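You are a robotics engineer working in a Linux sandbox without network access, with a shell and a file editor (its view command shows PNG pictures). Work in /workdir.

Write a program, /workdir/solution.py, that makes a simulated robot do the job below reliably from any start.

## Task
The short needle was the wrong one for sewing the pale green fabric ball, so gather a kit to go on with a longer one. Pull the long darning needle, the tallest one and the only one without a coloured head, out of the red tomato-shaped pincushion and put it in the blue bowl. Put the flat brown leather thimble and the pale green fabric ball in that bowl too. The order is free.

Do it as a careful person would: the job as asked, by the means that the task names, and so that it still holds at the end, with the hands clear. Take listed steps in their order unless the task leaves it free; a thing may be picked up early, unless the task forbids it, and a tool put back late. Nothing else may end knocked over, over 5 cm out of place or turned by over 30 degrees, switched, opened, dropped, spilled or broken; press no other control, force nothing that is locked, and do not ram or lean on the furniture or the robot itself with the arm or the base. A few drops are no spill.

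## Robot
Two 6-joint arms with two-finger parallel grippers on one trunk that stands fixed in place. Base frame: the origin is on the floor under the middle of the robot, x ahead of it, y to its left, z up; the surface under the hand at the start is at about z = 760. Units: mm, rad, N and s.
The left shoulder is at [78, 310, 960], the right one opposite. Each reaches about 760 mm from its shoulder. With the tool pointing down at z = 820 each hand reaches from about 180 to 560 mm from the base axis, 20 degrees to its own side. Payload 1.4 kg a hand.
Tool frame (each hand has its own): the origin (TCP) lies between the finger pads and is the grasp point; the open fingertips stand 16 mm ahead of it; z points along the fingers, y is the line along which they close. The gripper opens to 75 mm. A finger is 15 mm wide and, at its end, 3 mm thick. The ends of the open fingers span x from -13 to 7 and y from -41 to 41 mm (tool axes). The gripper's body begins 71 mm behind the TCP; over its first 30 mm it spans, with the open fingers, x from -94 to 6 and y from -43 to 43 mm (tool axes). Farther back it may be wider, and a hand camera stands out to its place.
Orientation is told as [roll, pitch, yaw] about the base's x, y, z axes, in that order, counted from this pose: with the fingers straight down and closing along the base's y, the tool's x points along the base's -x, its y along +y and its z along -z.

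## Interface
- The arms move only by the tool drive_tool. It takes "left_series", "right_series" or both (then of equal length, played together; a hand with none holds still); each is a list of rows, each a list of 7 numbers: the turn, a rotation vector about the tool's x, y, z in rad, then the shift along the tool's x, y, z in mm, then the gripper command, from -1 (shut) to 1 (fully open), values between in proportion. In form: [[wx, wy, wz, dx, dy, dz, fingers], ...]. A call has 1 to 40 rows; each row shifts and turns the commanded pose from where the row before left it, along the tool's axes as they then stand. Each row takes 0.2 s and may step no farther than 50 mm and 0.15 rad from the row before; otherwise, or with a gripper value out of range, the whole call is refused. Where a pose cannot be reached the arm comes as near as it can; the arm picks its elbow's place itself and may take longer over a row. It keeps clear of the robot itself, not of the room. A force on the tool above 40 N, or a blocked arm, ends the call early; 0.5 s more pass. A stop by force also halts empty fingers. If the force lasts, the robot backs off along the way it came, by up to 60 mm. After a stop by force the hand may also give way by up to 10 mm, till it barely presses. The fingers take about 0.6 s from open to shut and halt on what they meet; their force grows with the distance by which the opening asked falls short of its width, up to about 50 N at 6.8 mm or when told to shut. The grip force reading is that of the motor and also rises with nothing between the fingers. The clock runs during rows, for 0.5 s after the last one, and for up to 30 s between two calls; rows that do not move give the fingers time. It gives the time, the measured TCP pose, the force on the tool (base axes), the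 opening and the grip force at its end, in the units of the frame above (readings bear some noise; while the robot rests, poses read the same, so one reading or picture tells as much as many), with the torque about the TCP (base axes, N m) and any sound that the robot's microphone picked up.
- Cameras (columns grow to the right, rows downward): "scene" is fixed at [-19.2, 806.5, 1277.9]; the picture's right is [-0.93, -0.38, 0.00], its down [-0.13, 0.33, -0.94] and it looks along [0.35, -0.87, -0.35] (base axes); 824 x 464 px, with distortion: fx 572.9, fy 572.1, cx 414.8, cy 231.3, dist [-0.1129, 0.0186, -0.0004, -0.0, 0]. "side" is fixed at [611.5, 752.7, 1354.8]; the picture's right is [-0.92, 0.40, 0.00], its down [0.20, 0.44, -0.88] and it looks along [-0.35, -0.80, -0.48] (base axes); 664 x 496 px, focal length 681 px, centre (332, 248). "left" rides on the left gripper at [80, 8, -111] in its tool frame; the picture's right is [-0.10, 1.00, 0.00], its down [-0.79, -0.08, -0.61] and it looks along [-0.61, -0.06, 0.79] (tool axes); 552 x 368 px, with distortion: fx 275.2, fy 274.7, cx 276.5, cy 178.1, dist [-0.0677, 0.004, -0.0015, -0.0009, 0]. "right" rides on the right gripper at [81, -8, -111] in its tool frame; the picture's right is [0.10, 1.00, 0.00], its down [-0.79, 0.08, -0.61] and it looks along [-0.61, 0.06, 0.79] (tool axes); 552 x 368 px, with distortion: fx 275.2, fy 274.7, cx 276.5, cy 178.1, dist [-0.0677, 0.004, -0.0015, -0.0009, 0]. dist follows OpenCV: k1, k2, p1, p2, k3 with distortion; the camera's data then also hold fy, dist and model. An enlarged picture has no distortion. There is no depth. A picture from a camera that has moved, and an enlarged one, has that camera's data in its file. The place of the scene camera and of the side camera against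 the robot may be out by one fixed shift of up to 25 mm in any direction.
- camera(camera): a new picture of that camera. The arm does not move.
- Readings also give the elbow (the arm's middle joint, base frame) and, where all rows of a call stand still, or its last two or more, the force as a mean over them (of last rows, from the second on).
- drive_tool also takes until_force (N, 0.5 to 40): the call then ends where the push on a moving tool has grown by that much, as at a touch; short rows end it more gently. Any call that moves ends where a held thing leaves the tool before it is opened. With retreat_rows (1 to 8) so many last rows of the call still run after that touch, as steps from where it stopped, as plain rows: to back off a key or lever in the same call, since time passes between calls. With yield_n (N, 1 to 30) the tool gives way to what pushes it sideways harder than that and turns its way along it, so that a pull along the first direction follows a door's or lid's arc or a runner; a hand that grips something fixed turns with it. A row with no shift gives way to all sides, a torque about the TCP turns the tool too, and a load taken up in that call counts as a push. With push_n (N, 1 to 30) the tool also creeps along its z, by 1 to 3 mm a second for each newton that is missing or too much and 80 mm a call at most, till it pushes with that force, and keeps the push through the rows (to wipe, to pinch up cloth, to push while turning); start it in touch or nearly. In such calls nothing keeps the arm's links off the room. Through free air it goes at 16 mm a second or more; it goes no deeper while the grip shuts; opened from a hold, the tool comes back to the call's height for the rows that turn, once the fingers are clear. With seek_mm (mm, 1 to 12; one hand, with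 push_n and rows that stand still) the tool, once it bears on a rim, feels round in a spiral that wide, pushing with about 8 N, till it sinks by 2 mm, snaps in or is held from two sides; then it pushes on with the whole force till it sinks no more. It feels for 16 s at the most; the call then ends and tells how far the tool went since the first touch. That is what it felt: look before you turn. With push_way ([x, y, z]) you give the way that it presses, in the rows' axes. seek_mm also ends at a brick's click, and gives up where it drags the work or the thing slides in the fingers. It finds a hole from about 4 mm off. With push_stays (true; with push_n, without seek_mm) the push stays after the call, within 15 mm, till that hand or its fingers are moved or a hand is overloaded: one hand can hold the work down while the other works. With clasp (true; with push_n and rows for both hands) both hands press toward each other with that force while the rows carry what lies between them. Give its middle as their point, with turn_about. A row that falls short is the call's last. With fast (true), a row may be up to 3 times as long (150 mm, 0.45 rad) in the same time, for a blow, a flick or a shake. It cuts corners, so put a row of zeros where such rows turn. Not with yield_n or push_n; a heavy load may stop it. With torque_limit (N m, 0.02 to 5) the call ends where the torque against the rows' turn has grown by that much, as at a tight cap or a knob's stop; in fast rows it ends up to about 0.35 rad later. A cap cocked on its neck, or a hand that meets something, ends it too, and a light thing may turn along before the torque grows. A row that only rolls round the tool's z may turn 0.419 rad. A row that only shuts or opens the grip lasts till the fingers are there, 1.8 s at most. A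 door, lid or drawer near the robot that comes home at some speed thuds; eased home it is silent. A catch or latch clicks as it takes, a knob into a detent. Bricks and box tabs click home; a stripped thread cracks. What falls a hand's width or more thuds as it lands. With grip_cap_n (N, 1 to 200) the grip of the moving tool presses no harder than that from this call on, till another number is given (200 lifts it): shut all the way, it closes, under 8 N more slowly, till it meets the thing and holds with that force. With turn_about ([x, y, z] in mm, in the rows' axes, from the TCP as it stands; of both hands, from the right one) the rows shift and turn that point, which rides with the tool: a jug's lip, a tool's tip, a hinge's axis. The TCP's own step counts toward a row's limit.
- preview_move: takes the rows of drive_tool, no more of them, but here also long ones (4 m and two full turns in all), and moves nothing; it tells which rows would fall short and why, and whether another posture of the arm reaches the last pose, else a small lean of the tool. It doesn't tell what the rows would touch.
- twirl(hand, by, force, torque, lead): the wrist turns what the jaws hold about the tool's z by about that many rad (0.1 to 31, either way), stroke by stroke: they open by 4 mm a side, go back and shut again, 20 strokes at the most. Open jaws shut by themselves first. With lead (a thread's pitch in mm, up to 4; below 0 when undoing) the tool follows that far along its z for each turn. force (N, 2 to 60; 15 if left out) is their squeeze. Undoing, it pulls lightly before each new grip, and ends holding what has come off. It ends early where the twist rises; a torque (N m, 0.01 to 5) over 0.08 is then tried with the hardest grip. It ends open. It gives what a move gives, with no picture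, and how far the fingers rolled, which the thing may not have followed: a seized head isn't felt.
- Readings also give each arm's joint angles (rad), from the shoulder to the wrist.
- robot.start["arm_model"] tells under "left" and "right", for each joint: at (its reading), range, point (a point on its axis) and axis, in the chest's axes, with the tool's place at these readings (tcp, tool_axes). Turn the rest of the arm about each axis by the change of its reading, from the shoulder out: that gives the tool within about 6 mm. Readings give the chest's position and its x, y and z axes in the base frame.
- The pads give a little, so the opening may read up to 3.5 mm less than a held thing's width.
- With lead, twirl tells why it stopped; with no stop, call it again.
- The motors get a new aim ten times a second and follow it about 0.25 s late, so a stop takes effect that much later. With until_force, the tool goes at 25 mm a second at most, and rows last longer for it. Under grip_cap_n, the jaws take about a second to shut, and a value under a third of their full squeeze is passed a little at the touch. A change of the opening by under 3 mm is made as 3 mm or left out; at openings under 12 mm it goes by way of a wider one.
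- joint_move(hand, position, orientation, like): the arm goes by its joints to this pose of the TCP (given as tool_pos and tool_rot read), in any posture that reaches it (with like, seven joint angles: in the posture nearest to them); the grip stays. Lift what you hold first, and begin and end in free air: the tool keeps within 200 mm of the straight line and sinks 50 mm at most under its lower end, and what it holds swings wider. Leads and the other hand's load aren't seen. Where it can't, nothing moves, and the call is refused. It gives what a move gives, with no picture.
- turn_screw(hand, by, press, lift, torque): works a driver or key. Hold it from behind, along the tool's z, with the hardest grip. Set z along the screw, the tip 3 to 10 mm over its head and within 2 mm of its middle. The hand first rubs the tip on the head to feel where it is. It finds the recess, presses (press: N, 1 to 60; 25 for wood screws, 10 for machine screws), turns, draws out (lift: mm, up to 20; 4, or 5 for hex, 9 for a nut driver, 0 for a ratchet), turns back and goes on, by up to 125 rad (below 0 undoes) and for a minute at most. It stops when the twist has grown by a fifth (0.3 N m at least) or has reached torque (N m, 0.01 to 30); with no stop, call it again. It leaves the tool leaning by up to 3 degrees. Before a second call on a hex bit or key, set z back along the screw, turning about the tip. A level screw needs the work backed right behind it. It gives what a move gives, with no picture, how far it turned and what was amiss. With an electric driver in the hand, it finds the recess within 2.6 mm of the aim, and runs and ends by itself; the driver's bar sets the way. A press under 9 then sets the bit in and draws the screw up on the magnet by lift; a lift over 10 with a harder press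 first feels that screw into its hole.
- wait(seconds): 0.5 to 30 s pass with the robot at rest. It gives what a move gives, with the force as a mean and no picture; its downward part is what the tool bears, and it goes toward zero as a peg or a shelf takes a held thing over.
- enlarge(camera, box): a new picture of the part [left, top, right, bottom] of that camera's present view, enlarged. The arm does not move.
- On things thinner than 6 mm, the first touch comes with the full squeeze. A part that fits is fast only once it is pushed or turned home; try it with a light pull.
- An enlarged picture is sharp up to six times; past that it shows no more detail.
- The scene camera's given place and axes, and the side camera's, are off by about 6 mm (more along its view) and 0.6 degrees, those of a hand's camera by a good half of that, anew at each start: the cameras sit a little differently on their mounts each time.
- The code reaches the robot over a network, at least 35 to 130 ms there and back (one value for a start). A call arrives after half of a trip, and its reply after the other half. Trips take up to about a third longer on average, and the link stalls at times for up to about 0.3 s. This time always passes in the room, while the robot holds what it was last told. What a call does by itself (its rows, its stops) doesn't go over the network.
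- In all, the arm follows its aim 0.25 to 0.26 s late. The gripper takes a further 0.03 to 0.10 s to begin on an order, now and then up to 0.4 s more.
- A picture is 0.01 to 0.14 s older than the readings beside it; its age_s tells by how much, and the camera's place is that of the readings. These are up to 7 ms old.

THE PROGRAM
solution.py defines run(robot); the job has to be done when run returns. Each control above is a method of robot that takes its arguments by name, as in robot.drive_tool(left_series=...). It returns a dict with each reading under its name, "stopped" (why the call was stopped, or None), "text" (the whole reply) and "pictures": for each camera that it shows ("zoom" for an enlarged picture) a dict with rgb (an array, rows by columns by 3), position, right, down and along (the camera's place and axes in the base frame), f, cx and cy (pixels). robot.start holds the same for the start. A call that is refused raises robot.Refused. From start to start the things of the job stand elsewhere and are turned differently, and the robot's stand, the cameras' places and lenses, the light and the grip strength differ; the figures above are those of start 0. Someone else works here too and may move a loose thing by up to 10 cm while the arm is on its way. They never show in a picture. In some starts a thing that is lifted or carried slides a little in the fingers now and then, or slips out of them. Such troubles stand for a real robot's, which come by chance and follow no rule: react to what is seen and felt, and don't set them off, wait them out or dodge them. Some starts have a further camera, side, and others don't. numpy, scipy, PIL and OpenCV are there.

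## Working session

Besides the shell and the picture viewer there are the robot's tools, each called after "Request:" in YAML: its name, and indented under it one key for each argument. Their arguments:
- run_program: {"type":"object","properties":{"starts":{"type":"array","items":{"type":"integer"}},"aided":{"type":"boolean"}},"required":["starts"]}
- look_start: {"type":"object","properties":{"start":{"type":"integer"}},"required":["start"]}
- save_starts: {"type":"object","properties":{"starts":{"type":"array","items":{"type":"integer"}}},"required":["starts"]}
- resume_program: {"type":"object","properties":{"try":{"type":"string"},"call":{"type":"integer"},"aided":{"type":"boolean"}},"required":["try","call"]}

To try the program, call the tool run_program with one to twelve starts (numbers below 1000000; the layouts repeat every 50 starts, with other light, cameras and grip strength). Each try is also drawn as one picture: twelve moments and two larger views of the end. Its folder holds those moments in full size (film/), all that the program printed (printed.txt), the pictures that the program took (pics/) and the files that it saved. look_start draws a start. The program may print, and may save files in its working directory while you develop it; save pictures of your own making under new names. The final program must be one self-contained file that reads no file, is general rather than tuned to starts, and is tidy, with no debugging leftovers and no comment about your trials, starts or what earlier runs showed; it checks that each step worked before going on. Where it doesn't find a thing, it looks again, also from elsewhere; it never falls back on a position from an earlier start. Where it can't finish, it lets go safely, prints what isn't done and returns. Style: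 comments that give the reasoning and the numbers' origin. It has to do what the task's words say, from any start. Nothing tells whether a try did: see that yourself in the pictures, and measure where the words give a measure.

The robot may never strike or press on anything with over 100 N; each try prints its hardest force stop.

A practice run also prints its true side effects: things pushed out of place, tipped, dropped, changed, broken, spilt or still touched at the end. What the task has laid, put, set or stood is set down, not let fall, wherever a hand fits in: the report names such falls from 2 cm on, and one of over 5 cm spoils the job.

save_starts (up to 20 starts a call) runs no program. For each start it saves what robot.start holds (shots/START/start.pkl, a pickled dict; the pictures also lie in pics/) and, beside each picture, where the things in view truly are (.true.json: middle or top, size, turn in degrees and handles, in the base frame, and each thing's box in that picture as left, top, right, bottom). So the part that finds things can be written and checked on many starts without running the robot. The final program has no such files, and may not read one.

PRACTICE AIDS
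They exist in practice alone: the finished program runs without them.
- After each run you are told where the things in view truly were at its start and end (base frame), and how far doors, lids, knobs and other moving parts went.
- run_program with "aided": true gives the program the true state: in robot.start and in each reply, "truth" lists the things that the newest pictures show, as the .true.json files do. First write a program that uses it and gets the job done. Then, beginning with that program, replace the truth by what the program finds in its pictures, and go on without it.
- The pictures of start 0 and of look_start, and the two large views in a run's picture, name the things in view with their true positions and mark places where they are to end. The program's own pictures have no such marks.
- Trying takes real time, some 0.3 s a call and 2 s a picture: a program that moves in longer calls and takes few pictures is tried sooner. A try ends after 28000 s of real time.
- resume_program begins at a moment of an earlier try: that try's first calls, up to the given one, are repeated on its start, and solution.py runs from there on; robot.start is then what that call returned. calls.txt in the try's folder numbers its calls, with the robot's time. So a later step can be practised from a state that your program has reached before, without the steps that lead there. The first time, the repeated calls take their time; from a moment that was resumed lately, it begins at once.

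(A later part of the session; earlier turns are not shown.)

```bash
cd /workdir && cat src/c_find.py src/d_needle.py
```

```text
# ------------------------------------------------------------------------------ finding things

class Sighting:
    """Where a thing was seen: its middle, how clearly, and the way it lies if it is long."""

    def __init__(self, place, score, heading=0.0, whole=True, size=0.0):
        self.place, self.score, self.heading, self.whole, self.size = place, score, heading, whole, size


def distinct(sightings, merit):
    """The best sighting of each place, the best of all first."""
    best = []
    for sighting in sorted(sightings, key=merit, reverse=True):
        if sighting.score > 0.08 and all(apart(sighting.place, other.place) > 30 for other in best):
            best.append(sighting)
    return best


class Patch:
    """A region of a picture that stands out in some colour measure."""

    def __init__(self, view, contour, measure, free):
        self.view = view
        self.fill = cv2.contourArea(contour) / cv2.contourArea(cv2.convexHull(contour))
        self.outline = contour[:, 0].astype(float)
        along = np.roll(self.outline, -3, axis=0) - np.roll(self.outline, 3, axis=0)
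        outward = unit(along[:, ::-1] * [1, -1] + 1e-9) * np.sign(cv2.contourArea(contour, True))
        self.inner, self.outer = self.outline - 2 * outward, self.outline + 2.5 * outward
        self.true_edge = sample(free, self.outer) > 0.9     # not cut by hand or picture's edge
        self.step = sample(measure, self.inner) - sample(measure, self.outer)
        spokes = self.outline - self.outline.mean(axis=0)
        self.body = self.outline - np.array([0.2, 0.5, 0.8])[:, None, None] * spokes
        ring = self.outline + np.array([0.5, 1.0])[:, None, None] * spokes
        self.ring = ring[sample(free, ring) > 0.9]

    def inside(self, image):
        return np.median(sample(image, self.body))

    def plain_ground(self, hue):
        """1 where most of the surroundings have one hue, as the table has; less on patchwork."""
        around = sample(hue, self.ring) if len(self.ring) else np.zeros(1)
        return 0.35 + 0.65 * likeness(np.median(np.abs(around - np.median(around))), 0, 0.05)

    def sharpness(self):
        """The step in the measure that most of the outline shows."""
        return np.mean(np.minimum(self.step[self.true_edge], 1.5 * np.median(self.step[self.true_edge])))

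    def as_round(self, z):
        """Middle on the level z and the two half widths, were this a round thing."""
        rays = self.view.rays(cv2.convexHull(self.outline.astype(np.float32))[:, 0])
        facing = Rotation.align_vectors([UP], [unit(rays.mean(axis=0))])[0]
        local = facing.apply(rays)
        moments = cv2.moments((1000 * local[:, :2] / local[:, 2:]).astype(np.float32))
        ray = facing.inv().apply([moments["m10"], moments["m01"], 1000 * moments["m00"]])
        offset = ray * (z - self.view.eye[2]) / min(ray[2], -1e-3)
        half_widths = 2e-3 * np.sqrt(np.linalg.eigvalsh(second_moments(moments)))
        return self.view.eye + offset, half_widths * np.linalg.norm(offset)


def second_moments(moments):
    return np.array([[moments["mu20"], moments["mu11"]], [moments["mu11"], moments["mu02"]]]) / moments["m00"]


def in_work_area(place):
    return all(low < value < high for value, (low, high) in zip(place, WORK_AREA))


def patches(view, measure, levels, z, radius):
    """Regions of about that radius at height z, cut from the measure at each level in turn.

    No one threshold suits all lights, so all are tried and the shapes decide.
    """
    free = view.free()
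    for level in levels:
        mask = cv2.morphologyEx((measure > level) * free, cv2.MORPH_OPEN, np.ones((3, 3)))
        for contour in cv2.findContours(mask, cv2.RETR_LIST, cv2.CHAIN_APPROX_NONE)[0]:
            area = cv2.contourArea(contour, True)       # holes come with the other sign
            if area > -40:
                continue
            place = view.on_plane(contour[:, 0].mean(axis=0), z)[0]
            if in_work_area(place) and 0.35 < np.sqrt(-area / np.pi) / view.scale(place) / radius < 1.9:
                patch = Patch(view, contour, measure, free.astype(np.float32))
                if patch.true_edge.mean() > 0.3:
                    yield patch


def likeness(value, wanted, tolerance):
    return np.exp(-0.5 * ((value - wanted) / tolerance) ** 2)


def find_ball(view, ground=TABLE):
    """Round, of the ball's size, and greener than both the wood and the bowl."""
    red, green, blue = view.log_colours()
    measure = np.minimum(green - red + 0.1, green - blue + 0.02)
    measure = cv2.morphologyEx(measure, cv2.MORPH_CLOSE, np.ones((3, 3)))   # over its white threads
    for patch in patches(view, measure, np.arange(-0.12, 0.3, 0.03), ground + BALL_RADIUS, BALL_RADIUS):
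        if patch.inside(green - blue) < 0.1 or patch.inside(green - red) < -0.05:
            continue
        place, (narrow, wide) = patch.as_round(ground + BALL_RADIUS)
        score = (likeness(narrow, BALL_RADIUS - 0.7, 2.5) * likeness(wide, BALL_RADIUS + 0.5, 2.5)
                 * likeness(patch.fill, 0.97, 0.12) * min(patch.sharpness() / 0.12, 1.2)
                 * patch.plain_ground(red - green))
        yield Sighting(place, score, whole=patch.true_edge.mean() > 0.9)


def find_cushion(view, ground=TABLE):
    """Round, of the pincushion's size, and of a deeper red than anything on the quilt."""
    red, green, _ = view.log_colours()
    z = ground + CUSHION_HEIGHT / 2
    measure = cv2.morphologyEx(red - green, cv2.MORPH_CLOSE, np.ones((5, 5)))    # over its seams
    for patch in patches(view, measure, np.arange(0.6, 1.4, 0.1), z, CUSHION_RADIUS):
        place, (narrow, wide) = patch.as_round(z)
        score = (likeness(narrow, CUSHION_RADIUS - 4, 5) * likeness(wide, CUSHION_RADIUS + 1, 5)
                 * likeness(patch.fill, 1, 0.2) * min(patch.sharpness() / 0.5, 1.2))
        yield Sighting(place, score, whole=patch.true_edge.mean() > 0.9)


def thimble_shape(place, heading):
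    """Points on the thimble: a sleeve, oval at its mouth and sewn flat at its other end."""
    angles = np.arange(12) * np.pi / 6
    mouth = np.column_stack([np.full(12, -1.0), np.cos(angles), np.sin(angles)])
    seam = [(1, side, top) for side in (-0.85, 0.85) for top in (-0.2, 0.2)]
    points = np.vstack([mouth, seam]) * [THIMBLE_LENGTH, THIMBLE_WIDTH, THIMBLE_HEIGHT] / 2
    return place + points @ turn(np.radians(heading) * UP).T


def fit_thimble(view, brightness, place, heading):
    """Slide and turn the thimble's silhouette onto sharp edges; a shadow's edges are soft."""
    shifts = np.mgrid[-8:8.1:0.7, -8:8.1:0.7].reshape(2, -1).T * view.scale(place)
    fits = []
    for tried in heading + np.add.outer((0, 180), np.arange(-24, 25, 6)).ravel():
        outline = cv2.convexHull(view.pixels(thimble_shape(place, tried)).astype(np.float32))[:, 0]
        edges = np.tanh(edge_steps(brightness, np.vstack([outline, outline[0]]), shifts) / 0.2).mean(axis=1)
        fits.append((edges.max(), tried, *shifts[edges.argmax()]))
    edges, heading, *shift = max(fits)
    return edges, view.on_plane(view.pixels(place) + shift, place[2])[0], heading


def find_thimble(view, ground=TABLE):
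    """A sharp-edged brown oblong of the thimble's size; it has least blue against the wood."""
    red, green, blue = view.log_colours()
    z = ground + THIMBLE_HEIGHT / 2
    measure = -blue - 3 * np.maximum(blue - green, 0)     # the quilt's dark hem is purplish
    rough = []
    for patch in patches(view, measure, -np.arange(2.4, 4.9, 0.1), z, 18):
        if patch.inside(red - blue) < 0.2 or not 0.05 < patch.inside(red - green) < 0.55:
            continue
        moments = cv2.moments(view.on_plane(patch.outline, z)[:, :2].astype(np.float32))
        place = np.array([moments["m10"] / moments["m00"], moments["m01"] / moments["m00"], z])
        variances, directions = np.linalg.eigh(second_moments(moments))
        width, length = np.sqrt(12 * variances)         # sides of the like rectangle
        # Its shadow and, seen aslant, its thickness add some mm to the outline.
        score = (likeness(length, THIMBLE_LENGTH + 2, 11) * likeness(width, THIMBLE_WIDTH, 7)
                 * likeness(patch.fill, 0.97, 0.25) * min(patch.sharpness() / 0.4, 1)
                 * patch.plain_ground(red - green))
        rough.append(Sighting(place, score, bearing(directions[:, 1]), patch.true_edge.mean() > 0.9))
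    for guess in distinct(rough, lambda sighting: sighting.score)[:4]:
        edges, place, heading = fit_thimble(view, blue, guess.place, guess.heading)
        body = view.pixels(np.vstack([place + f * (thimble_shape(place, heading) - place) for f in (0.3, 0.6)]))
        brown = np.mean((np.abs(sample(red - green, body) - 0.3) < 0.2) & (sample(green - blue, body) > 0.1))
        yield Sighting(place, guess.score ** 0.5 * max(edges, 0) ** 1.5 * brown ** 4, heading, guess.whole)


def fit_rim(view, images, guess):
    """The circle near a guess along which the images fall off outward: its share of sharp edge, middle and radius."""
    spokes, radii = compass(np.arange(0, 360, 6)), np.arange(44, 78, 0.5) 
    profiles = view.pixels(guess + radii[:, None, None] * spokes)
    shown = sample(view.free().astype(np.float32), profiles) > 0.9
    values = np.array([sample(image, profiles) for image in images])
    # The step is taken over 2 mm, and is clear from 15 % on.
    steps = np.tanh((np.roll(values, 2, axis=1) - np.roll(values, -2, axis=1)).max(axis=0) / 0.15) * shown
    circles = np.mgrid[-5:5.1, -5:5.1, BOWL_RADIUS - 6:BOWL_RADIUS + 6.1].reshape(3, -1).T
    on_circle = np.searchsorted(radii, circles[:, 2:] + circles[:, :2] @ spokes[:, :2].T), np.arange(len(spokes))
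    edges = steps[on_circle].sum(axis=1)
    best = edges.argmax()
    return edges[best], shown[on_circle][best].sum(), guess + [*circles[best, :2], 0], circles[best, 2]


def find_bowl(view, ground=TABLE):
    """A sharp circle of the rim's size with blue inside; gives the rim's middle.

    The rim is bluer than wood, and lighter than the quilt's blue and its own outer wall.
    """
    red, green, blue = view.log_colours()
    free = view.free().astype(np.float32)
    # A map of the rim's level in cells of 2 mm, and on it the look of a bowl round each cell.
    cells = np.stack(np.meshgrid(*(np.arange(low - 70, high + 70, 2.0) for low, high in WORK_AREA),
                                 ground + BOWL_DEPTH, indexing="ij"), axis=-1)[:, :, 0]
    pixels = view.pixels(cells)
    shown = (sample(free, pixels) > 0.9).astype(np.float32)
    offsets = np.mgrid[-70:71:2.0, -70:71:2.0]
    distance = np.hypot(*offsets) + 1e-9
    disc, ring = (distance < BOWL_RADIUS - 6) * 1.0, likeness(distance, BOWL_RADIUS, 3)

    def mean_over(kernel, image):
        """Mean over the part in view; less than a third in view counts as a third."""
        return cv2.filter2D(image * shown, -1, kernel) / np.maximum(cv2.filter2D(shown, -1, np.abs(kernel)), np.abs(kernel).sum() / 3)

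    blues = mean_over(disc, sample(np.float32((blue - red > 0.05) & (green - red > 0)), pixels))
    inward = 0
    for image in (blue, blue - red):
        slope = np.gradient(sample(image, pixels))
        slope = slope / (np.hypot(*slope) + 0.05) * cv2.erode(shown, np.ones((3, 3)))
        inward = inward - sum(mean_over(ring * offset / distance, part) for offset, part in zip(offsets, slope))
    looks = np.maximum(inward, 0) * blues ** 2
    peaks = np.flatnonzero((looks == cv2.dilate(looks, np.ones((15, 15)))) & (looks > 0.02))
    for peak in peaks[np.argsort(-looks.flat[peaks])[:3]]:
        edges, count, place, radius = fit_rim(view, (blue, blue - red), cells.reshape(-1, 3)[peak])
        s = Sighting(place, (edges / max(count, 30)) ** 2 * blues.flat[peak] ** 2, whole=count > 33)
        s.dbg = (looks.flat[peak], edges / max(count, 30), blues.flat[peak], count, radius)
        yield s


def find_in_bowl(view, bowl, name):
    """The ball or the thimble among the bowl's blue, by colour alone: one may half hide the other."""
    red, green, blue = view.log_colours()
    coloured = (green - blue > 0.1) & ((red - green < 0.08) if name == "ball" else (red - green > 0.14))
    inside = np.zeros(red.shape, np.uint8)
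    cv2.fillConvexPoly(inside, view.pixels(bowl + (BOWL_RADIUS - 9) * compass(np.arange(0, 360, 10))).astype(np.int32), 1)
    mask = cv2.morphologyEx(coloured * inside * view.free(), cv2.MORPH_OPEN, np.ones((3, 3)))
    z = TABLE + BOWL_SECTION[1][0] + BULK[name][1]
    area = mask.sum() / view.scale(at_height(bowl, z)) ** 2
    note("in bowl", name, area)
    if area < 200:      # mm^2, a quarter of either thing
        return None
    return Sighting(view.on_plane(np.argwhere(mask).mean(axis=0)[::-1], z)[0], 1.0)


def bowl_shows(view, bowl):
    """Whether the picture is blue where the inner wall of a bowl at this place would be."""
    red, _, blue = view.log_colours()
    wall = view.pixels(np.vstack([at_height(bowl, TABLE + height) + radius * compass(np.arange(0, 360, 10))
                                  for radius, height in zip(*BOWL_SECTION)][:-1]))
    shown = sample(view.free().astype(np.float32), wall) > 0.9
    note("bowl shows", shown.sum(), np.mean(sample(blue - red, wall[shown]) > 0))
    return np.sum(sample(blue - red, wall[shown]) > 0) >= 0.5 * shown.sum()


FINDERS = {"ball": find_ball, "pincushion": find_cushion, "thimble": find_thimble, "bowl": find_bowl}


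# ------------------------------------------------------------------------------ finding the needle

class Streaks:
    """How much each pixel of a view looks like part of a needle, for each of 12 directions.

    Steel shows dark in one place and bright in the next, so all that counts is a thin
    stripe that differs in the same way from both its sides.
    """
    DIRECTIONS = 12

    def __init__(self, view, near):
        self.view = view
        colours = np.log(view.rgb.astype(np.float32) + 12)
        aside = max(2.0, 1.1 * view.scale(near))        # just clear of a needle 1 mm thick
        grid = np.mgrid[-12:13, -12:13][::-1].transpose(1, 2, 0)
        maps = []
        for angle in np.arange(self.DIRECTIONS) * np.pi / self.DIRECTIONS:
            along, across = grid @ [np.cos(angle), np.sin(angle)], grid @ [-np.sin(angle), np.cos(angle)]
            strokes = [likeness(along, 0, aside) * likeness(across, at, 0.6) for at in (0, -aside, aside)]
            middle, one, other = (cv2.filter2D(colours, -1, s / s.sum()) for s in strokes)
            stripe = np.minimum(middle - one, middle - other).clip(0) + np.minimum(one - middle, other - middle).clip(0)
            # Saturated at a contrast of some 15 %, so that length counts rather than glare.
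            maps.append(np.tanh(cv2.GaussianBlur(stripe.mean(axis=2), (0, 0), 0.8) / 0.12))
        self.maps = np.array(maps) * view.free()

    def along(self, lines):
        """The evidence at the points of straight lines, given as [..., point, xyz]."""
        pixels = self.view.pixels(lines)
        run = pixels[..., -1:, :] - pixels[..., :1, :]
        direction = np.round(np.arctan2(run[..., 1], run[..., 0]) / np.pi * self.DIRECTIONS) % self.DIRECTIONS
        where = np.broadcast_arrays(direction, pixels[..., 1], pixels[..., 0])
        return map_coordinates(self.maps, where, order=1)


def line_end(evidence):
    """Index at which a line that begins with clear evidence fades out."""
    return np.cumsum(evidence - 0.5 * np.median(evidence[:len(evidence) // 4])).argmax()


def find_standing_needle(views, cushion):
    """Top end and upward direction of the tallest shaft in the pincushion, or None.

    The pins' heads end 17 mm over the cushion and the needle 36 mm, so a steep line that all
    views show from 10 to 30 mm over it can only be the needle.
    """
    level = cushion[2] + CUSHION_HEIGHT / 2 + 22
    streaks = [Streaks(view, at_height(cushion, level)) for view in views]
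    rises = np.arange(-12.0, 9.0)

    def points(lines, rises):
        """Lines are given as x and y on the level and their two slopes."""
        flat = lines[..., None, :2] + lines[..., None, 2:] * rises[:, None]
        return np.concatenate([flat, np.broadcast_to(level + rises[:, None], flat[..., :1].shape)], axis=-1)

    def support(lines):
        each = np.array([s.along(points(lines, rises)) for s in streaks])
        halves = [each[..., :10].mean(axis=-1), each[..., 10:].mean(axis=-1)]
        return np.exp(np.log(np.concatenate(halves) + 0.02).mean(axis=0))

    # Where on the level do all views see a streak? Try every lean up to 35 degrees from there.
    spots = at_height(cushion, level) + np.pad(np.mgrid[-50:50:0.4, -50:50:0.4].T, ((0, 0), (0, 0), (0, 1)))
    common = np.prod([sample(s.maps.max(axis=0), s.view.pixels(spots)) for s in streaks], axis=0)
    peaks = np.flatnonzero(common == cv2.dilate(common, np.ones((3, 3))))
    spots = spots.reshape(-1, 3)[peaks[np.argsort(-common.flat[peaks])[:150]], :2]
    slopes = np.mgrid[-0.7:0.71:0.05, -0.7:0.71:0.05].reshape(2, -1).T
    lines = np.concatenate(np.broadcast_arrays(spots[:, None], slopes), axis=-1).reshape(-1, 4)
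    fits = [minimize(lambda line: -support(line), line, method="Nelder-Mead",
                     options={"initial_simplex": line + np.diag([0.5, 0.5, 0.04, 0.04, 0])[:, :4],
                              "xatol": 0.01, "fatol": 0.002})
            for line in lines[np.argsort(-support(lines))[:6]]]
    best = min(fits, key=lambda fit: fit.fun)
    shaft = points(best.x, np.arange(-12.0, 40.0, 0.5))
    top = shaft[line_end(np.mean([s.along(shaft) for s in streaks], axis=0))]
    if -best.fun < 0.25 or top[2] < level + 5:
        return None
    return top, unit(shaft[-1] - shaft[0])


def find_shaft(view, root, toward, sideways, play):
    """The needle near where one view should show it: its clearness, and its root and far end.

    The expected line runs from `root` to `toward`; each end may be off `sideways` by `play`.
    """
    streaks = Streaks(view, root)
    offsets = np.mgrid[-play:play:0.25, -2:2.1:0.5].reshape(2, -1).T.cumsum(axis=1)
    ends = np.array([root, toward]) + offsets[:, :, None] * sideways
    evidence = streaks.along(np.linspace(ends[:, 0], ends[:, 1], 40, axis=1))
    support = np.sqrt(evidence[:, :20].mean(axis=1) * evidence[:, 20:].mean(axis=1))
    root, toward = ends[support.argmax()]
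    shaft = root + unit(toward - root) * np.arange(0, NEEDLE_LENGTH, 0.5)[:, None]
    return support.max(), shaft[line_end(streaks.along(shaft))]


def find_lying_needle(view, middle, radius):
    """A straight streak of the needle's length, lying level with `middle` and within `radius` of it."""
    streaks = Streaks(view, middle)
    near = np.zeros(view.rgb.shape[:2], np.uint8)
    cv2.fillConvexPoly(near, view.pixels(middle + radius * compass(np.arange(0, 360, 10))).astype(np.int32), 1)
    third = view.scale(middle) * NEEDLE_LENGTH / 3
    pieces = cv2.HoughLinesP((streaks.maps.max(axis=0) > 0.4) * near, 1, np.pi / 360, int(third / 2),
                             minLineLength=third, maxLineGap=third / 5)
    if pieces is None:
        return None
    ends = view.on_plane(pieces.reshape(-1, 2), middle[2]).reshape(-1, 2, 3)
    headings = bearing((ends[:, 1] - ends[:, 0]).T)[:, None] + np.arange(-3, 3.1, 0.5)
    ways = compass(headings.ravel())
    lines = np.repeat(ends.mean(axis=1), headings.shape[1], axis=0)[:, None] + np.arange(-70, 71)[:, None] * ways[:, None]
    # A needle ends; the mat's edge and the quilt's seams go on beyond its length.
    pattern = np.r_[np.full(12, -1 / 24), np.zeros(6), np.full(55, 1 / 55), np.zeros(6), np.full(12, -1 / 24)]
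    scores = correlate1d(streaks.along(lines), pattern, axis=1, mode="constant")
    line, point = np.unravel_index(scores.argmax(), scores.shape)
    note("lying needle", scores.max(), lines[line, point], bearing(ways[line]), len(pieces))
    return Sighting(lines[line, point], scores.max(), bearing(ways[line])) if scores.max() > 0.4 else None
```

```bash
cd /workdir && cat src/e_arm.py src/f_plan.py
```

```text
# ------------------------------------------------------------------------------ the arms

class Arm:
    """One arm, spoken to in calibrated poses: `p` is its TCP and `R` its tool axes."""
    JOINTS = [0, 1, 3, 4, 5, 6]     # of the seven angles told, the third never moves

    def __init__(self, robot, side):
        self.robot, self.side = robot, side
        self.outward = 1 if side == "left" else -1
        self.skew, self.lift = np.eye(3), 0.0       # the readings' error, till it is measured
        self.calibrated, self.parked, self.empty_squeeze = False, False, 0.0
        self.read(robot.start)
        self.aim, self.opening = self.reading, FULL_OPENING

        self.first_picture = picture = robot.start["pictures"][side]
        axes = np.array([picture["right"], picture["down"], picture["along"]]).T
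        self.camera_place = self.R.T @ (picture["position"] - self.p)
        self.camera_axes = self.R.T @ Rotation.from_matrix(axes).as_matrix()

        model, chest = robot.start["arm_model"][side], np.array(robot.start["chest position"])
        self.zero, self.ranges, self.pivots, self.joint_axes = (
            np.array(model[key])[self.JOINTS] for key in ("at", "range", "point", "axis"))
        self.pivots = self.pivots + chest
        self.home = np.array(model["tcp"]) + chest, Rotation.from_matrix(np.array(model["tool_axes"]).T).as_matrix()

    def read(self, reply):
        self.reading = np.array(reply[f"{self.side}_tool_pos"]), from_angles(reply[f"{self.side}_tool_rot"])
        self.width, self.squeeze = reply[f"{self.side}_grip_width"], reply[f"{self.side}_grasp_force"]

    @property
    def p(self):
        return self.reading[0] + self.lift * UP

    @property
    def R(self):
        return self.skew @ self.reading[1]

    def facing(self, point):
        """Heading from the shoulder to a point."""
        return bearing(point - self.pivots[0])

    def reaches(self, places, attitudes, spare):
        """Which of these poses the arm reaches with so many mm to spare (damped least squares)."""
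        places = places - self.lift * UP + spare * unit((places - self.pivots[0]) * [1, 1, 0])
        attitudes = self.skew.T @ attitudes
        low, high = (self.ranges + [0.06, -0.06]).T
        angles = np.tile(self.zero, (len(places), 1))
        for _ in range(25):
            rotation, offset, axes, pivots = np.tile(np.eye(3), (len(places), 1, 1)), 0.0, [], []
            for axis, pivot, angle in zip(unit(self.joint_axes), self.pivots, (angles - self.zero).T):
                axes.append(rotation @ axis)
                pivots.append(rotation @ pivot + offset)
                rotation = rotation @ turn(angle[:, None] * axis)
                offset = pivots[-1] - rotation @ pivot
            tcp, axes = rotation @ self.home[0] + offset, np.array(axes)
            # A radian counts as 200 mm, about the hand's length.
            error = np.hstack([places - tcp, 200 * turn_between(rotation @ self.home[1], attitudes)])
            slopes = np.concatenate([np.cross(axes, tcp - pivots), 200 * axes], axis=2).transpose(1, 0, 2)
            step = np.linalg.solve(slopes @ slopes.transpose(0, 2, 1) + 25 * np.eye(6),
                                   slopes @ error[..., None])[..., 0]
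            angles = np.clip(angles + step / np.maximum(1, np.abs(step).max(axis=1, keepdims=True) / 0.5), low, high)
        return np.linalg.norm(error, axis=1) < 1

    def play(self, rows, **options):
        """Run rows, with the fingers as last set. Returns why the call was stopped, if it was."""
        fingers = 2 * self.opening / FULL_OPENING - 1
        series = [[*map(float, row), fingers] for row in rows]
        reply = self.robot.drive_tool(**{f"{self.side}_series": series}, **options)
        self.read(reply)
        self.parked = False
        # After a stop or a shortfall the robot goes on from about where the tool is.
        if reply["stopped"] or any("out of reach" in key for key in reply):
            self.aim = self.reading
        return reply["stopped"]

    def drive(self, shift, rotation=np.zeros(3), speed=120.0):
        """Shift and turn the commanded pose, easing in and out: a sudden end sets the hand swaying."""
        seconds = max(np.linalg.norm(shift) / speed, np.linalg.norm(rotation) / 0.4)
        count = int(np.clip(np.ceil(seconds / 0.2) + 1, 2, 40))
        (place, axes), rows = self.aim, []
        for share in np.diff(-np.cos(np.linspace(0, np.pi, count + 1))) / 2:
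            rows.append(np.r_[axes.T @ rotation, axes.T @ shift] * share)
            axes = turn(rotation * share) @ axes
        self.aim = place + shift, axes
        return self.play(rows)

    def move(self, place, axes=None, speed=120.0):
        """Go straight to a pose; friction leaves the tool a few mm short of it."""
        rotation = np.zeros(3) if axes is None else turn_between(self.aim[1], self.skew.T @ axes)
        return self.drive(place - self.lift * UP - self.aim[0], rotation, speed)

    def creep(self, place, tolerance):
        """Go to a place exactly, by asking again for what the readings show to be missing."""
        for _ in range(4):
            if np.linalg.norm(place - self.p) < tolerance:
                break
            stopped = self.drive(place - self.p, speed=30)
            if stopped:
                return stopped
        return None

    def touch_down(self, height):
        """Sink onto something that should stop the TCP at about this height, and then rest on it lightly.

        A stop on force would often come in free air, as joint friction swings the reading by
        10 N. But the arm gives by 3 mm per N, so it can simply aim 20 lower: 8 for the friction's
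        lag, 6 for the doubt in the height, and the rest presses with a few N.
        """
        return (self.drive((height - 20 - self.lift - self.aim[0][2]) * UP, speed=20)
                or self.drive((self.reading[0][2] - 4 - self.aim[0][2]) * UP, speed=40))

    def grip(self, opening, force=200):
        self.opening = opening
        return self.play(np.zeros((4, 6)), grip_cap_n=force)

    def rest(self):
        """Let the hand come to rest; its sway blurs the camera's place but hardly shows in the readings."""
        self.read(self.robot.wait(seconds=0.5))

    def look(self):
        self.rest()
        return View(self.robot.camera(camera=self.side)["pictures"][self.side], self)

    def look_closely(self, middle, half_width):
        """An enlarged picture that takes in `half_width` mm to each side of a point."""
        self.rest()
        whole = View(self.first_picture, self)
        size = np.array(whole.rgb.shape[1::-1])
        half = size / 2 * np.clip(2 * half_width * whole.scale(middle) / size[0], 0.2, 0.95)
        centre = np.clip(whole.pixels(middle), half, size - half)
        box = np.r_[centre - half, centre + half].round().astype(int).tolist()
        return View(self.robot.enlarge(camera=self.side, box=box)["pictures"]["zoom"], self)

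    def recalibrate(self, views, doubt_degrees, doubt_height):
        """Correct the views, and with them the arm's idea of its readings' error."""
        correction = adjust_views(views, doubt_degrees, doubt_height)
        if correction:
            self.skew, self.lift = correction[0] @ self.skew, self.lift + correction[1]
        note("skew", self.side, correction is not None, np.degrees(turn_between(np.eye(3), self.skew)), self.lift)

# ------------------------------------------------------------------------------ planning poses

def hand_points(opening):
    """Points on the outside of the fingers, the gripper's body and the camera (tool frame)."""
    body = list(product((6, -44, -94), (-43, 0, 43), (-71, -101)))
    camera = list(product((60, 105), (-30, 30), (-90, -130)))
    return np.vstack([finger_points(opening, 1), finger_points(opening, -1), body, camera])


def relief(things, points, margin):
    """Height of the table, or of the things on it widened by `margin`, under each point."""
    heights = np.full(points.shape[:-1], TABLE)
    for name, thing in things.items():
        distance = apart(points, thing.place)
        if name == "bowl":
            radius, top = BOWL_RADIUS, TABLE + np.interp(distance + margin, *BOWL_SECTION)
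        else:
            radius, top = BULK[name][0], thing.place[2] + BULK[name][1]
        heights = np.where(distance < radius + margin, np.maximum(heights, top), heights)
    return heights


def lowest_poses(things, spots, attitudes, points, margin=4.0):
    """For each attitude, the TCP over its spot at which the first of the tool's points lands."""
    placed = spots[:, None] + points @ attitudes.transpose(0, 2, 1)
    return spots + (relief(things, placed, margin) - placed[..., 2]).max(axis=1, keepdims=True) * UP


def cheapest_reachable(arm, places, attitudes, costs, hover):
    """The cheapest pose that the arm reaches both as it is and `hover` (a vector) from it.

    An arm stretched to its last 35 mm moves jerkily, which counts 8 against a pose.
    """
    best, order = (np.inf, None), np.argsort(costs)
    for batch in np.array_split(order, len(order) // 200 + 1):
        if costs[batch[0]] >= best[0]:
            break
        just, easily = (arm.reaches(places[batch], attitudes[batch], spare)
                        & arm.reaches(places[batch] + hover, attitudes[batch], spare) for spare in (8, 35))
        totals = np.where(just, costs[batch] + 8 * ~easily, np.inf)
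        if totals.min() < best[0]:
            index = batch[totals.argmin()]
            best = totals.min(), (places[index], attitudes[index])
    return best[1]


def plan_look(arm, place):
    """A pose above the things that points at a place, which then shows clear of the fingers."""
    tilts = np.arange(0, 51, 5)
    attitudes = attitude(arm.facing(place), tilts)
    fingers = attitudes[:, :, 2]
    places = place + fingers * (TRAVEL + 15 - place[2]) / fingers[:, 2:]
    return cheapest_reachable(arm, places, attitudes, 0.2 * np.abs(tilts - 10), 0.0)


def plan_pick(arm, name, thing, others):
    """The pose for taking a thing off the table, its fingertips level and clear of the others."""
    facing = arm.facing(thing.place)
    swings, tilts = np.mgrid[-110:111:5, 0:46:5].reshape(2, -1)
    askew = np.abs((facing + swings - thing.heading + 90) % 180 - 90) * (name != "ball")
    attitudes = attitude(facing + swings, tilts)
    spots = thing.place - attitudes @ GRIPS[name].hold
    hand = hand_points(GRIPS[name].opening)
    places = lowest_poses({}, spots, attitudes, hand)
    in_the_way = lowest_poses(others, spots, attitudes, hand)[:, 2] - places[:, 2]
    # Tilted by 20 degrees the wedge of a finger stands upright, which takes the least room.
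    costs = np.abs(tilts - 20) + 0.15 * np.abs(swings) + 2 * askew + 10 * in_the_way
    return cheapest_reachable(arm, places, attitudes, np.where(askew < 30, costs, np.inf), CARRY * UP)


def plan_needle_grip(arm, top, up, things):
    """The pose with the needle's top flat between the pads and the fingers across it.

    The more the needle stands off from the fingers, the flatter it can be laid down later.
    """
    swings, angles = np.mgrid[-60:61:10, 20:61:5].reshape(2, -1)
    ahead = compass(arm.facing(top) + swings)
    ahead = unit(ahead - (ahead @ up)[:, None] * up)
    cos, sin = np.cos(np.radians(angles))[:, None], np.sin(np.radians(angles))[:, None]
    x, z = -sin * up - cos * ahead, -cos * up + sin * ahead
    attitudes = np.stack([x, np.cross(z, x), z], axis=-1)
    places = top - NEEDLE_OVERLAP * up - attitudes @ GRIPS["needle"].hold
    tilts = np.degrees(np.arccos(-z[:, 2]))
    clear = lowest_poses(things, places, attitudes, hand_points(GRIPS["needle"].opening), 10)[:, 2] < places[:, 2]
    # Beyond 45 degrees of tilt the camera hangs as low as the fingertips.
    costs = np.where(clear & (tilts < 45), -angles + 0.2 * np.abs(swings) + 0.5 * tilts, np.inf)
    return cheapest_reachable(arm, places, attitudes, costs, (PULL + 10) * up)


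def plan_set_down(arm, outline, middle, things):
    """The pose that brings a held outline lowest near `middle`, with room to open the fingers."""
    facing = arm.facing(middle)
    # With more roll than this, a light thing may stay lying on the lower finger.
    swings, tilts, rolls = np.mgrid[-110:111:10, -20:51:10, -16:17:8].reshape(3, -1)
    shifts = np.vstack([np.zeros(3), *(r * compass(np.arange(0, 360, 45)) for r in (8, 16))])
    attitudes = np.repeat(attitude(facing + swings, tilts, rolls), len(shifts), axis=0)
    held = outline.mean(axis=0)
    spots = middle + np.tile(shifts, (len(swings), 1)) - attitudes @ held
    places = lowest_poses(things, spots, attitudes, np.vstack([outline, hand_points(arm.width + LET_GO)]))
    turns = np.degrees(np.linalg.norm(turn_between(arm.R, attitudes), axis=1))
    slants = np.degrees(np.arccos(np.minimum(-attitudes[:, 2, 2], 1)))
    costs = (places + attitudes @ held)[:, 2] + 0.04 * turns + 0.1 * np.maximum(slants - 25, 0)
    costs = np.where(turns < 150, costs, np.inf).reshape(-1, len(shifts))
    lowest = np.arange(len(costs)) * len(shifts) + costs.argmin(axis=1)
    return cheapest_reachable(arm, places[lowest], attitudes[lowest], costs.min(axis=1), CARRY * UP)


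def outline_of(name, thing):
    """Points on the outside of a thing as it lies."""
    if name == "ball":
        return thing.place + BALL_RADIUS * unit(np.array([d for d in product((-1.0, 0, 1), repeat=3) if any(d)]))
    return thimble_shape(thing.place, thing.heading)
```

```bash
cd /workdir && cat src/g_job.py; cat dev/tail.py
```

```text
# ------------------------------------------------------------------------------ the job

# Places to look from, for the left hand (the right one mirrors them): x, y, z, heading, tilt.
# The survey's three face the quilt alike and lie well apart, as the calibration needs.
SURVEY = (300, 170, 1000, -10, 10), (380, 150, 970, -10, 25), (350, 40, 980, -20, 20)
SEARCH = ((240, 190, 950, -10, 0), (260, 30, 950, -35, 0), (320, 320, 950, 0, 10),
          (430, 240, 930, 0, 25), (430, 60, 930, -25, 30))
PARK = 270, 400, 990, 0, 0
CLEARLY = 0.3           # a finder's score for a thing seen from close by; look-alikes stay below
ATTEMPTS = 6

Load = namedtuple("Load", "arm name outline")       # a held thing; the outline is in the tool frame


def best_sightings(name, views):
    """Different places where the views show a thing, the best agreed first."""
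    seen = [list(FINDERS[name](view)) for view in views]

    def agreement(sighting):
        return sighting.score * (1 + sighting.whole) + sum(
            max((s.score for s in others if apart(s.place, sighting.place) < 20), default=0) for others in seen)

    return distinct(sum(seen, []), agreement)


class Job:
    def __init__(self, robot):
        self.arms = [Arm(robot, side) for side in ("left", "right")]
        self.things = {}            # the latest sighting of each thing, by name
        self.load = None
        self.needle_drawn = False   # set once the needle has been seen in the fingers

    # -------------------------------------------------------------------------- getting about

    def holding(self):
        """Whether the load is still between the fingers."""
        arm, name, outline = self.load
        if name != "needle":
            return GRIPS[name].widths[0] < arm.width < GRIPS[name].widths[1]
        # The fingers read shut on a needle too, but they squeeze some 7 N harder than on nothing.
        return arm.squeeze > arm.empty_squeeze + 3 or self.needle_shows(arm, outline)

    def check(self, stopped):
        """To be called on the result of each move."""
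        if self.load and not self.holding():
            arm, name, _ = self.load
            self.load = None
            self.things[name] = Sighting(at_height(arm.p, TABLE + BULK[name][1]), 0.0)
            raise Trouble(f"the {name} is not in the fingers")
        if stopped:
            raise Trouble(stopped)

    def travel(self, arm, place, axes):
        """Move above the things, first straight up if the hand is down among them."""
        if arm.p[2] < TRAVEL - 15:
            self.check(arm.move(at_height(arm.p, TRAVEL)))
        if not self.load:
            arm.opening = FULL_OPENING
        self.check(arm.move(place, axes))

    def visit(self, arm, x, y, z, heading, tilt):
        self.travel(arm, np.array([x, y * arm.outward, z]), attitude(heading * arm.outward, tilt))

    def park(self, arm):
        if not arm.parked:
            self.visit(arm, *PARK)
            arm.parked = True

    def take_turn(self, arm):
        """Make way for this arm, and calibrate it if it has not worked yet."""
        for other in self.arms:
            if other is not arm:
                self.park(other)
        if not arm.calibrated:
            self.calibrate(arm)

    def look_from(self, arm, outlooks):
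        views = []
        for outlook in outlooks:
            self.visit(arm, *outlook)
            views.append(arm.look())
        return views

    def calibrate(self, arm):
        """Measure the errors of the camera's mount and of the readings, and note what is in view."""
        views = self.look_from(arm, SURVEY)
        offset = find_camera_offset(views)
        if offset is not None:
            arm.camera_place = arm.camera_place + offset
            for view in views:
                view.eye = view.eye + view.tool @ offset
        arm.recalibrate(views, doubt_degrees=4, doubt_height=8)
        note("offset", offset)
        arm.grip(0.0)
        arm.empty_squeeze, arm.calibrated = arm.squeeze, True
        for name in FINDERS:
            found = best_sightings(name, views)
            note("survey", name, [(s.place, s.score) for s in found[:3]])
            if found and found[0].score > 0.5 and name not in self.things:
                self.things[name] = found[0]

    def handiest(self, *places):
        """The loaded arm, or else the one with the shorter way to the farthest of these places."""
        if self.load:
            return self.load.arm
        return min(self.arms, key=lambda arm: max(apart(place, arm.pivots[0]) for place in places))

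    # -------------------------------------------------------------------------- finding

    def sight(self, arm, name, near):
        """Take a picture from where the hand is, and note the thing if it shows clearly near a place."""
        found = [s for s in best_sightings(name, [arm.look()]) if apart(s.place, near) < 140]
        note("sight", name, [(s.place, s.score, s.heading, s.whole) for s in found[:3]])
        found = next((s for s in found if s.score > CLEARLY), None)
        if found:
            self.things[name] = found
        return found

    def inspect(self, arm, name, place):
        """Look at a place from close above, and again if the thing lies off to one side."""
        for _ in range(3):
            pose = plan_look(arm, place)
            if pose is None:
                return None
            self.take_turn(arm)
            self.travel(arm, *pose)
            thing = self.sight(arm, name, place)
            if thing is None or (thing.whole and apart(thing.place, place) < 35):
                break
            place = thing.place
        return thing

    def leads(self, name):
        """Places worth a close look: where the thing was last, then what wider searches show."""
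        if name in self.things:
            yield self.things[name].place
        for outlooks, arm in product((SURVEY, SEARCH), [self.load.arm] if self.load else self.arms[::-1]):
            self.take_turn(arm)
            yield from (s.place for s in best_sightings(name, self.look_from(arm, outlooks))[:2])

    def locate(self, name):
        """Find a thing; returns the arm that is to deal with it, now above it."""
        for place in self.leads(name):
            arm = self.handiest(place, self.things["bowl"].place) if "bowl" in self.things else self.handiest(place)
            if self.inspect(arm, name, place):
                return arm
        raise Missing(f"the {name} is nowhere to be seen")

    def others(self, *names):
        return {name: thing for name, thing in self.things.items() if name not in names}

    def in_bowl(self, arm, name):
        """Look into the bowl for a thing."""
        if not self.inspect(arm, "bowl", self.things["bowl"].place):
            arm = self.locate("bowl")
        bowl = self.things["bowl"].place
        if name == "needle":
            floor = at_height(bowl, TABLE + BOWL_SECTION[1][0] + 1)
            found = find_lying_needle(arm.look_closely(floor, 75), floor, 40)
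        else:
            found = find_in_bowl(arm.look(), bowl, name)
        if found:
            self.things[name] = found
        return found is not None

    # -------------------------------------------------------------------------- taking

    def pick_up(self, arm, name):
        """Take a thing off the table."""
        grip = GRIPS[name]
        for _ in range(4):
            thing = self.things[name]
            pose = plan_pick(arm, name, thing, self.others(name))
            if pose is None:
                raise Trouble(f"the {name} is out of reach")
            place, axes = pose
            self.travel(arm, at_height(place, TRAVEL), axes)
            self.check(arm.move(place + CARRY * UP, speed=60))
            # Seen with the hand already turned, most of the readings' error drops out of the aim.
            seen = self.sight(arm, name, thing.place)
            if seen is None:
                raise Trouble(f"the {name} is no longer where it was")
            if seen.whole and apart(seen.place, thing.place) < 15 and abs((seen.heading - thing.heading + 90) % 180 - 90) < 15:
                break
        else:
            raise Trouble(f"the pictures disagree on where the {name} lies")
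        place = place + seen.place - thing.place
        arm.opening = grip.opening
        self.check(arm.move(place + 30 * UP, speed=50) or arm.creep(place + 12 * UP, 2.5) or arm.touch_down(place[2]))
        note("touch", name, arm.p - place)
        if abs(arm.p[2] - place[2]) > 10:
            raise Trouble(f"the fingers did not get down beside the {name}")
        arm.lift += place[2] - arm.p[2]     # the table gives a truer height than the pictures
        arm.grip(0.0, grip.force)
        note("grip", name, arm.width, arm.squeeze, arm.p - place)
        self.load = Load(arm, name, (outline_of(name, self.things.pop(name)) - place) @ arm.R)
        self.check(arm.move(arm.p + CARRY * UP, speed=50))

    def measure_needle(self, arm):
        """The standing needle's top and direction, from enlarged pictures taken 50 mm apart."""
        cushion = self.things["pincushion"].place
        heading = arm.facing(cushion)
        middle, views = at_height(cushion, TRAVEL + 10) - 20 * compass(heading), []
        for aside in (50, 0, -50):
            self.travel(arm, middle + aside * compass(heading + 90), attitude(heading, 30))
            views.append(arm.look_closely(cushion + 30 * UP, 70))
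        arm.recalibrate(views, doubt_degrees=2, doubt_height=6)
        needle = find_standing_needle(views, cushion)
        if needle is None:
            raise Trouble("the pictures show no needle in the pincushion")
        return needle

    def pull_needle(self, arm):
        """Take the needle by its top and draw it out along its own line."""
        top, up = self.measure_needle(arm)
        note("needle", top, up)
        pose = plan_needle_grip(arm, top, up, self.others("pincushion"))
        if pose is None:
            raise Trouble("the needle is out of reach")
        place, axes = pose
        self.travel(arm, place + 55 * up, axes)
        arm.opening = GRIPS["needle"].opening
        self.check(arm.move(place + 28 * up, speed=30))
        # One more look, now from the side and with the hand turned as it will grip.
        view = arm.look_closely(top - 5 * up, 45)
        clearness, end = find_shaft(view, top - 28 * up, top - 4 * up, view.axes[:, 0], play=10)
        note("shaft", clearness, (end - top) @ axes, "tilt", np.degrees(np.arccos(-axes[2, 2])), bearing(axes[:, 2]))
        if clearness < 0.5 or np.linalg.norm(end - top) > 14:
            raise Trouble("the needle is no longer where it was")
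        place = place + end - top
        self.check(arm.drive(place + 8 * up - arm.p, speed=30) or arm.creep(place, 1.2))
        note("at needle", (arm.p - place) @ axes)
        arm.grip(0.0, GRIPS["needle"].force)
        note("squeeze", arm.squeeze, arm.empty_squeeze)
        outline = (end - np.linspace(0, NEEDLE_LENGTH, 7)[:, None] * up - arm.p) @ arm.R * [1, 0, 1]
        self.load = Load(arm, "needle", outline)
        self.check(arm.drive((PULL + 10) * up, speed=25))       # 10 go into turning the friction round
        self.needle_drawn = self.needle_shows(arm, outline)
        note("pulled", (arm.p - place - PULL * up) @ axes, arm.squeeze, self.needle_drawn)

    def needle_shows(self, arm, outline):
        """Whether the hand's camera sees the needle standing out from the fingertips."""
        needle = arm.p + outline @ arm.R.T
        point = max(needle[[0, -1]], key=lambda end: end @ arm.R[:, 0])     # the end on the camera's side
        root = needle[np.abs(outline[:, 0] - TIP_X - 3).argmin()]
        view = arm.look_closely((root + point) / 2, 45)
        clearness, _ = find_shaft(view, root, root + 0.7 * (point - root), arm.R[:, 1], play=3)
        note("in hand", clearness)
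        return clearness > 0.5

    def take(self, name):
        if name != "needle":
            self.pick_up(self.locate(name), name)
        elif self.needle_drawn:
            raise Missing("the needle has fallen, and is too thin to be pinched off the table")
        else:
            self.pull_needle(self.locate("pincushion"))

    # -------------------------------------------------------------------------- putting

    def bring_over(self, middle):
        """Carry the load to just above the rim's height over a place; returns the pose to go down to."""
        arm, _, outline = self.load
        pose = plan_set_down(arm, outline, middle, self.things)
        if pose is None:
            return None
        place, axes = pose
        lowest = (np.vstack([outline, hand_points(arm.width)]) @ axes[2]).min()
        hover = at_height(place, TABLE + CARRY - lowest)
        if arm.p[2] > hover[2] + 20:        # from over the pincushion: clear its pins first
            self.check(arm.move(at_height(hover, arm.p[2]), axes, speed=80))
        self.check(arm.move(hover, axes, speed=80))
        return place

    def lower(self, place):
        """Go down to where the load is about to land."""
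        arm = self.load.arm
        self.check(arm.move(place + 30 * UP, speed=40) or arm.drive(place + 12 * UP - arm.p, speed=30))

    def release(self, place):
        """Set the load down without pressing, which would tip the bowl; open a little and draw back."""
        arm, name, outline = self.load
        self.check(arm.drive(place + UP - arm.p, speed=20))
        note("down", name, arm.p - place, "middle z", (arm.p + arm.R @ outline.mean(axis=0))[2], arm.width, arm.squeeze)
        self.load = None
        self.things[name] = Sighting(at_height(arm.p + arm.R @ outline.mean(axis=0), TABLE + BULK[name][1]), 0.0)
        arm.grip(arm.width + LET_GO)
        self.check(arm.move(place + CARRY * UP, speed=50))

    def lay_aside(self):
        """Lay the load on free table, as near the middle as may be, where both hands reach."""
        spots = np.array([(x, y, TABLE) for y in sorted(range(-240, 241, 30), key=abs) for x in (420, 380)], float)
        for spot in spots[relief(self.things, spots, 60) == TABLE]:
            place = self.bring_over(spot)
            if place is not None:
                self.lower(place)
                return self.release(place)
        raise Trouble("there is no free place within reach")

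    def put_in_bowl(self):
        """Carry the load to the bowl, following that if it has been moved, and set it down in it."""
        arm, name, _ = self.load
        for _ in range(4):
            bowl = self.things["bowl"]
            place = self.bring_over(bowl.place)
            if place is None:
                self.lay_aside()
                raise Trouble(f"the {arm.side} hand does not reach the bowl")
            seen = self.sight(arm, "bowl", bowl.place)
            if seen is None:
                self.locate("bowl")
            elif apart(seen.place, bowl.place) < 20:
                place = place + seen.place - bowl.place
                note("set down", name, place - seen.place, "axes z", arm.R[:, 2], "x", arm.R[:, 0])
                self.lower(place)
                if bowl_shows(arm.look(), seen.place):
                    return self.release(place)
                self.check(arm.move(place + CARRY * UP, speed=50))
        raise Trouble("the bowl does not stay in its place")

    # -------------------------------------------------------------------------- the whole

    def try_to_bring(self, name):
        """Go on with one thing from wherever it is now, till it is seen in the bowl."""
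        if not self.load:
            if "bowl" not in self.things:
                self.locate("bowl")
            bowl = self.things["bowl"].place
            near = name in self.things and apart(self.things[name].place, bowl) < 2 * BOWL_RADIUS
            if near and self.in_bowl(self.handiest(bowl), name):
                return
            self.take(name)
        arm = self.load.arm
        self.put_in_bowl()
        if not self.in_bowl(arm, name):
            raise Trouble("it does not show in the bowl")

    def bring(self, name):
        """Get one thing into the bowl, starting over after each mishap; returns whether it is there."""
        searches = 0
        for attempt in range(ATTEMPTS):
            try:
                self.try_to_bring(name)
                return True
            except Trouble as trouble:
                print(f"{name}, attempt {attempt + 1}: {trouble}")
                note("TROUBLE", name, trouble)
                searches += isinstance(trouble, Missing)
                if searches == 2:
                    break
        if self.load:
            self.lay_aside()
        return False


def run(robot):
    job = Job(robot)
    job.take_turn(job.arms[0])
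    missing = [name for name in ("needle", "thimble", "ball") if not job.bring(name)]
    for arm in job.arms:
        job.park(arm)
    print(f"Not in the bowl: {', '.join(missing)}." if missing else "All three things are in the bowl.")


# ---- dev only
import pickle, time, traceback
np.set_printoptions(suppress=True, precision=1, linewidth=220)
NOTES = []
def _fmt(a):
    if isinstance(a, (float, np.floating)): return f"{a:.2f}"
    if isinstance(a, (list, tuple)): return "(" + " ".join(_fmt(x) for x in a) + ")"
    return str(a)
def note(*a): NOTES.append(f"[{len(LOG[0].log) - 1}] " + " ".join(_fmt(x) for x in a))
LOG = []
class Logged:
    def __init__(s, robot): s._r = robot; s.start = robot.start; s.Refused = robot.Refused; s.log = [('start', {}, s.pack(robot.start))]
    def pack(s, r):
        r = dict(r); r['pictures'] = {k: {**v, 'rgb': cv2.imencode('.png', v['rgb'])[1]} for k, v in r.get('pictures', {}).items()}; return r
    def __getattr__(s, n):
        def f(**kw):
            r = getattr(s._r, n)(**kw); s.log.append((n, kw, s.pack(r)))
            if r.get('stopped') or any('out of reach' in k for k in r): note('!!', (r.get('stopped') or '')[:75], [k for k in r if 'out of reach' in k])
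            ex = [k for k in r if 'sound' in k or 'hear' in k]
            if ex: note('sound', [r[k] for k in ex])
            return r
        return f
_run, _View = run, View
VIEWS = []
class View(_View):
    def __init__(s, picture, arm):
        super().__init__(picture, arm)
        if picture is not arm.first_picture: VIEWS.append((len(LOG[0].log) - 1, {k: v for k, v in s.__dict__.items() if k != 'rgb'}))
def run(robot):
    LOG[:] = [Logged(robot)]; NOTES.clear(); VIEWS.clear()
    try: _run(LOG[0])
    except Exception:
        print(traceback.format_exc()[-700:]); raise
    finally:
        pickle.dump(LOG[0].log, open('log.pkl', 'wb')); pickle.dump(VIEWS, open('views.pkl', 'wb')); open('notes.txt', 'w').write("\n".join(NOTES) + "\n")
```

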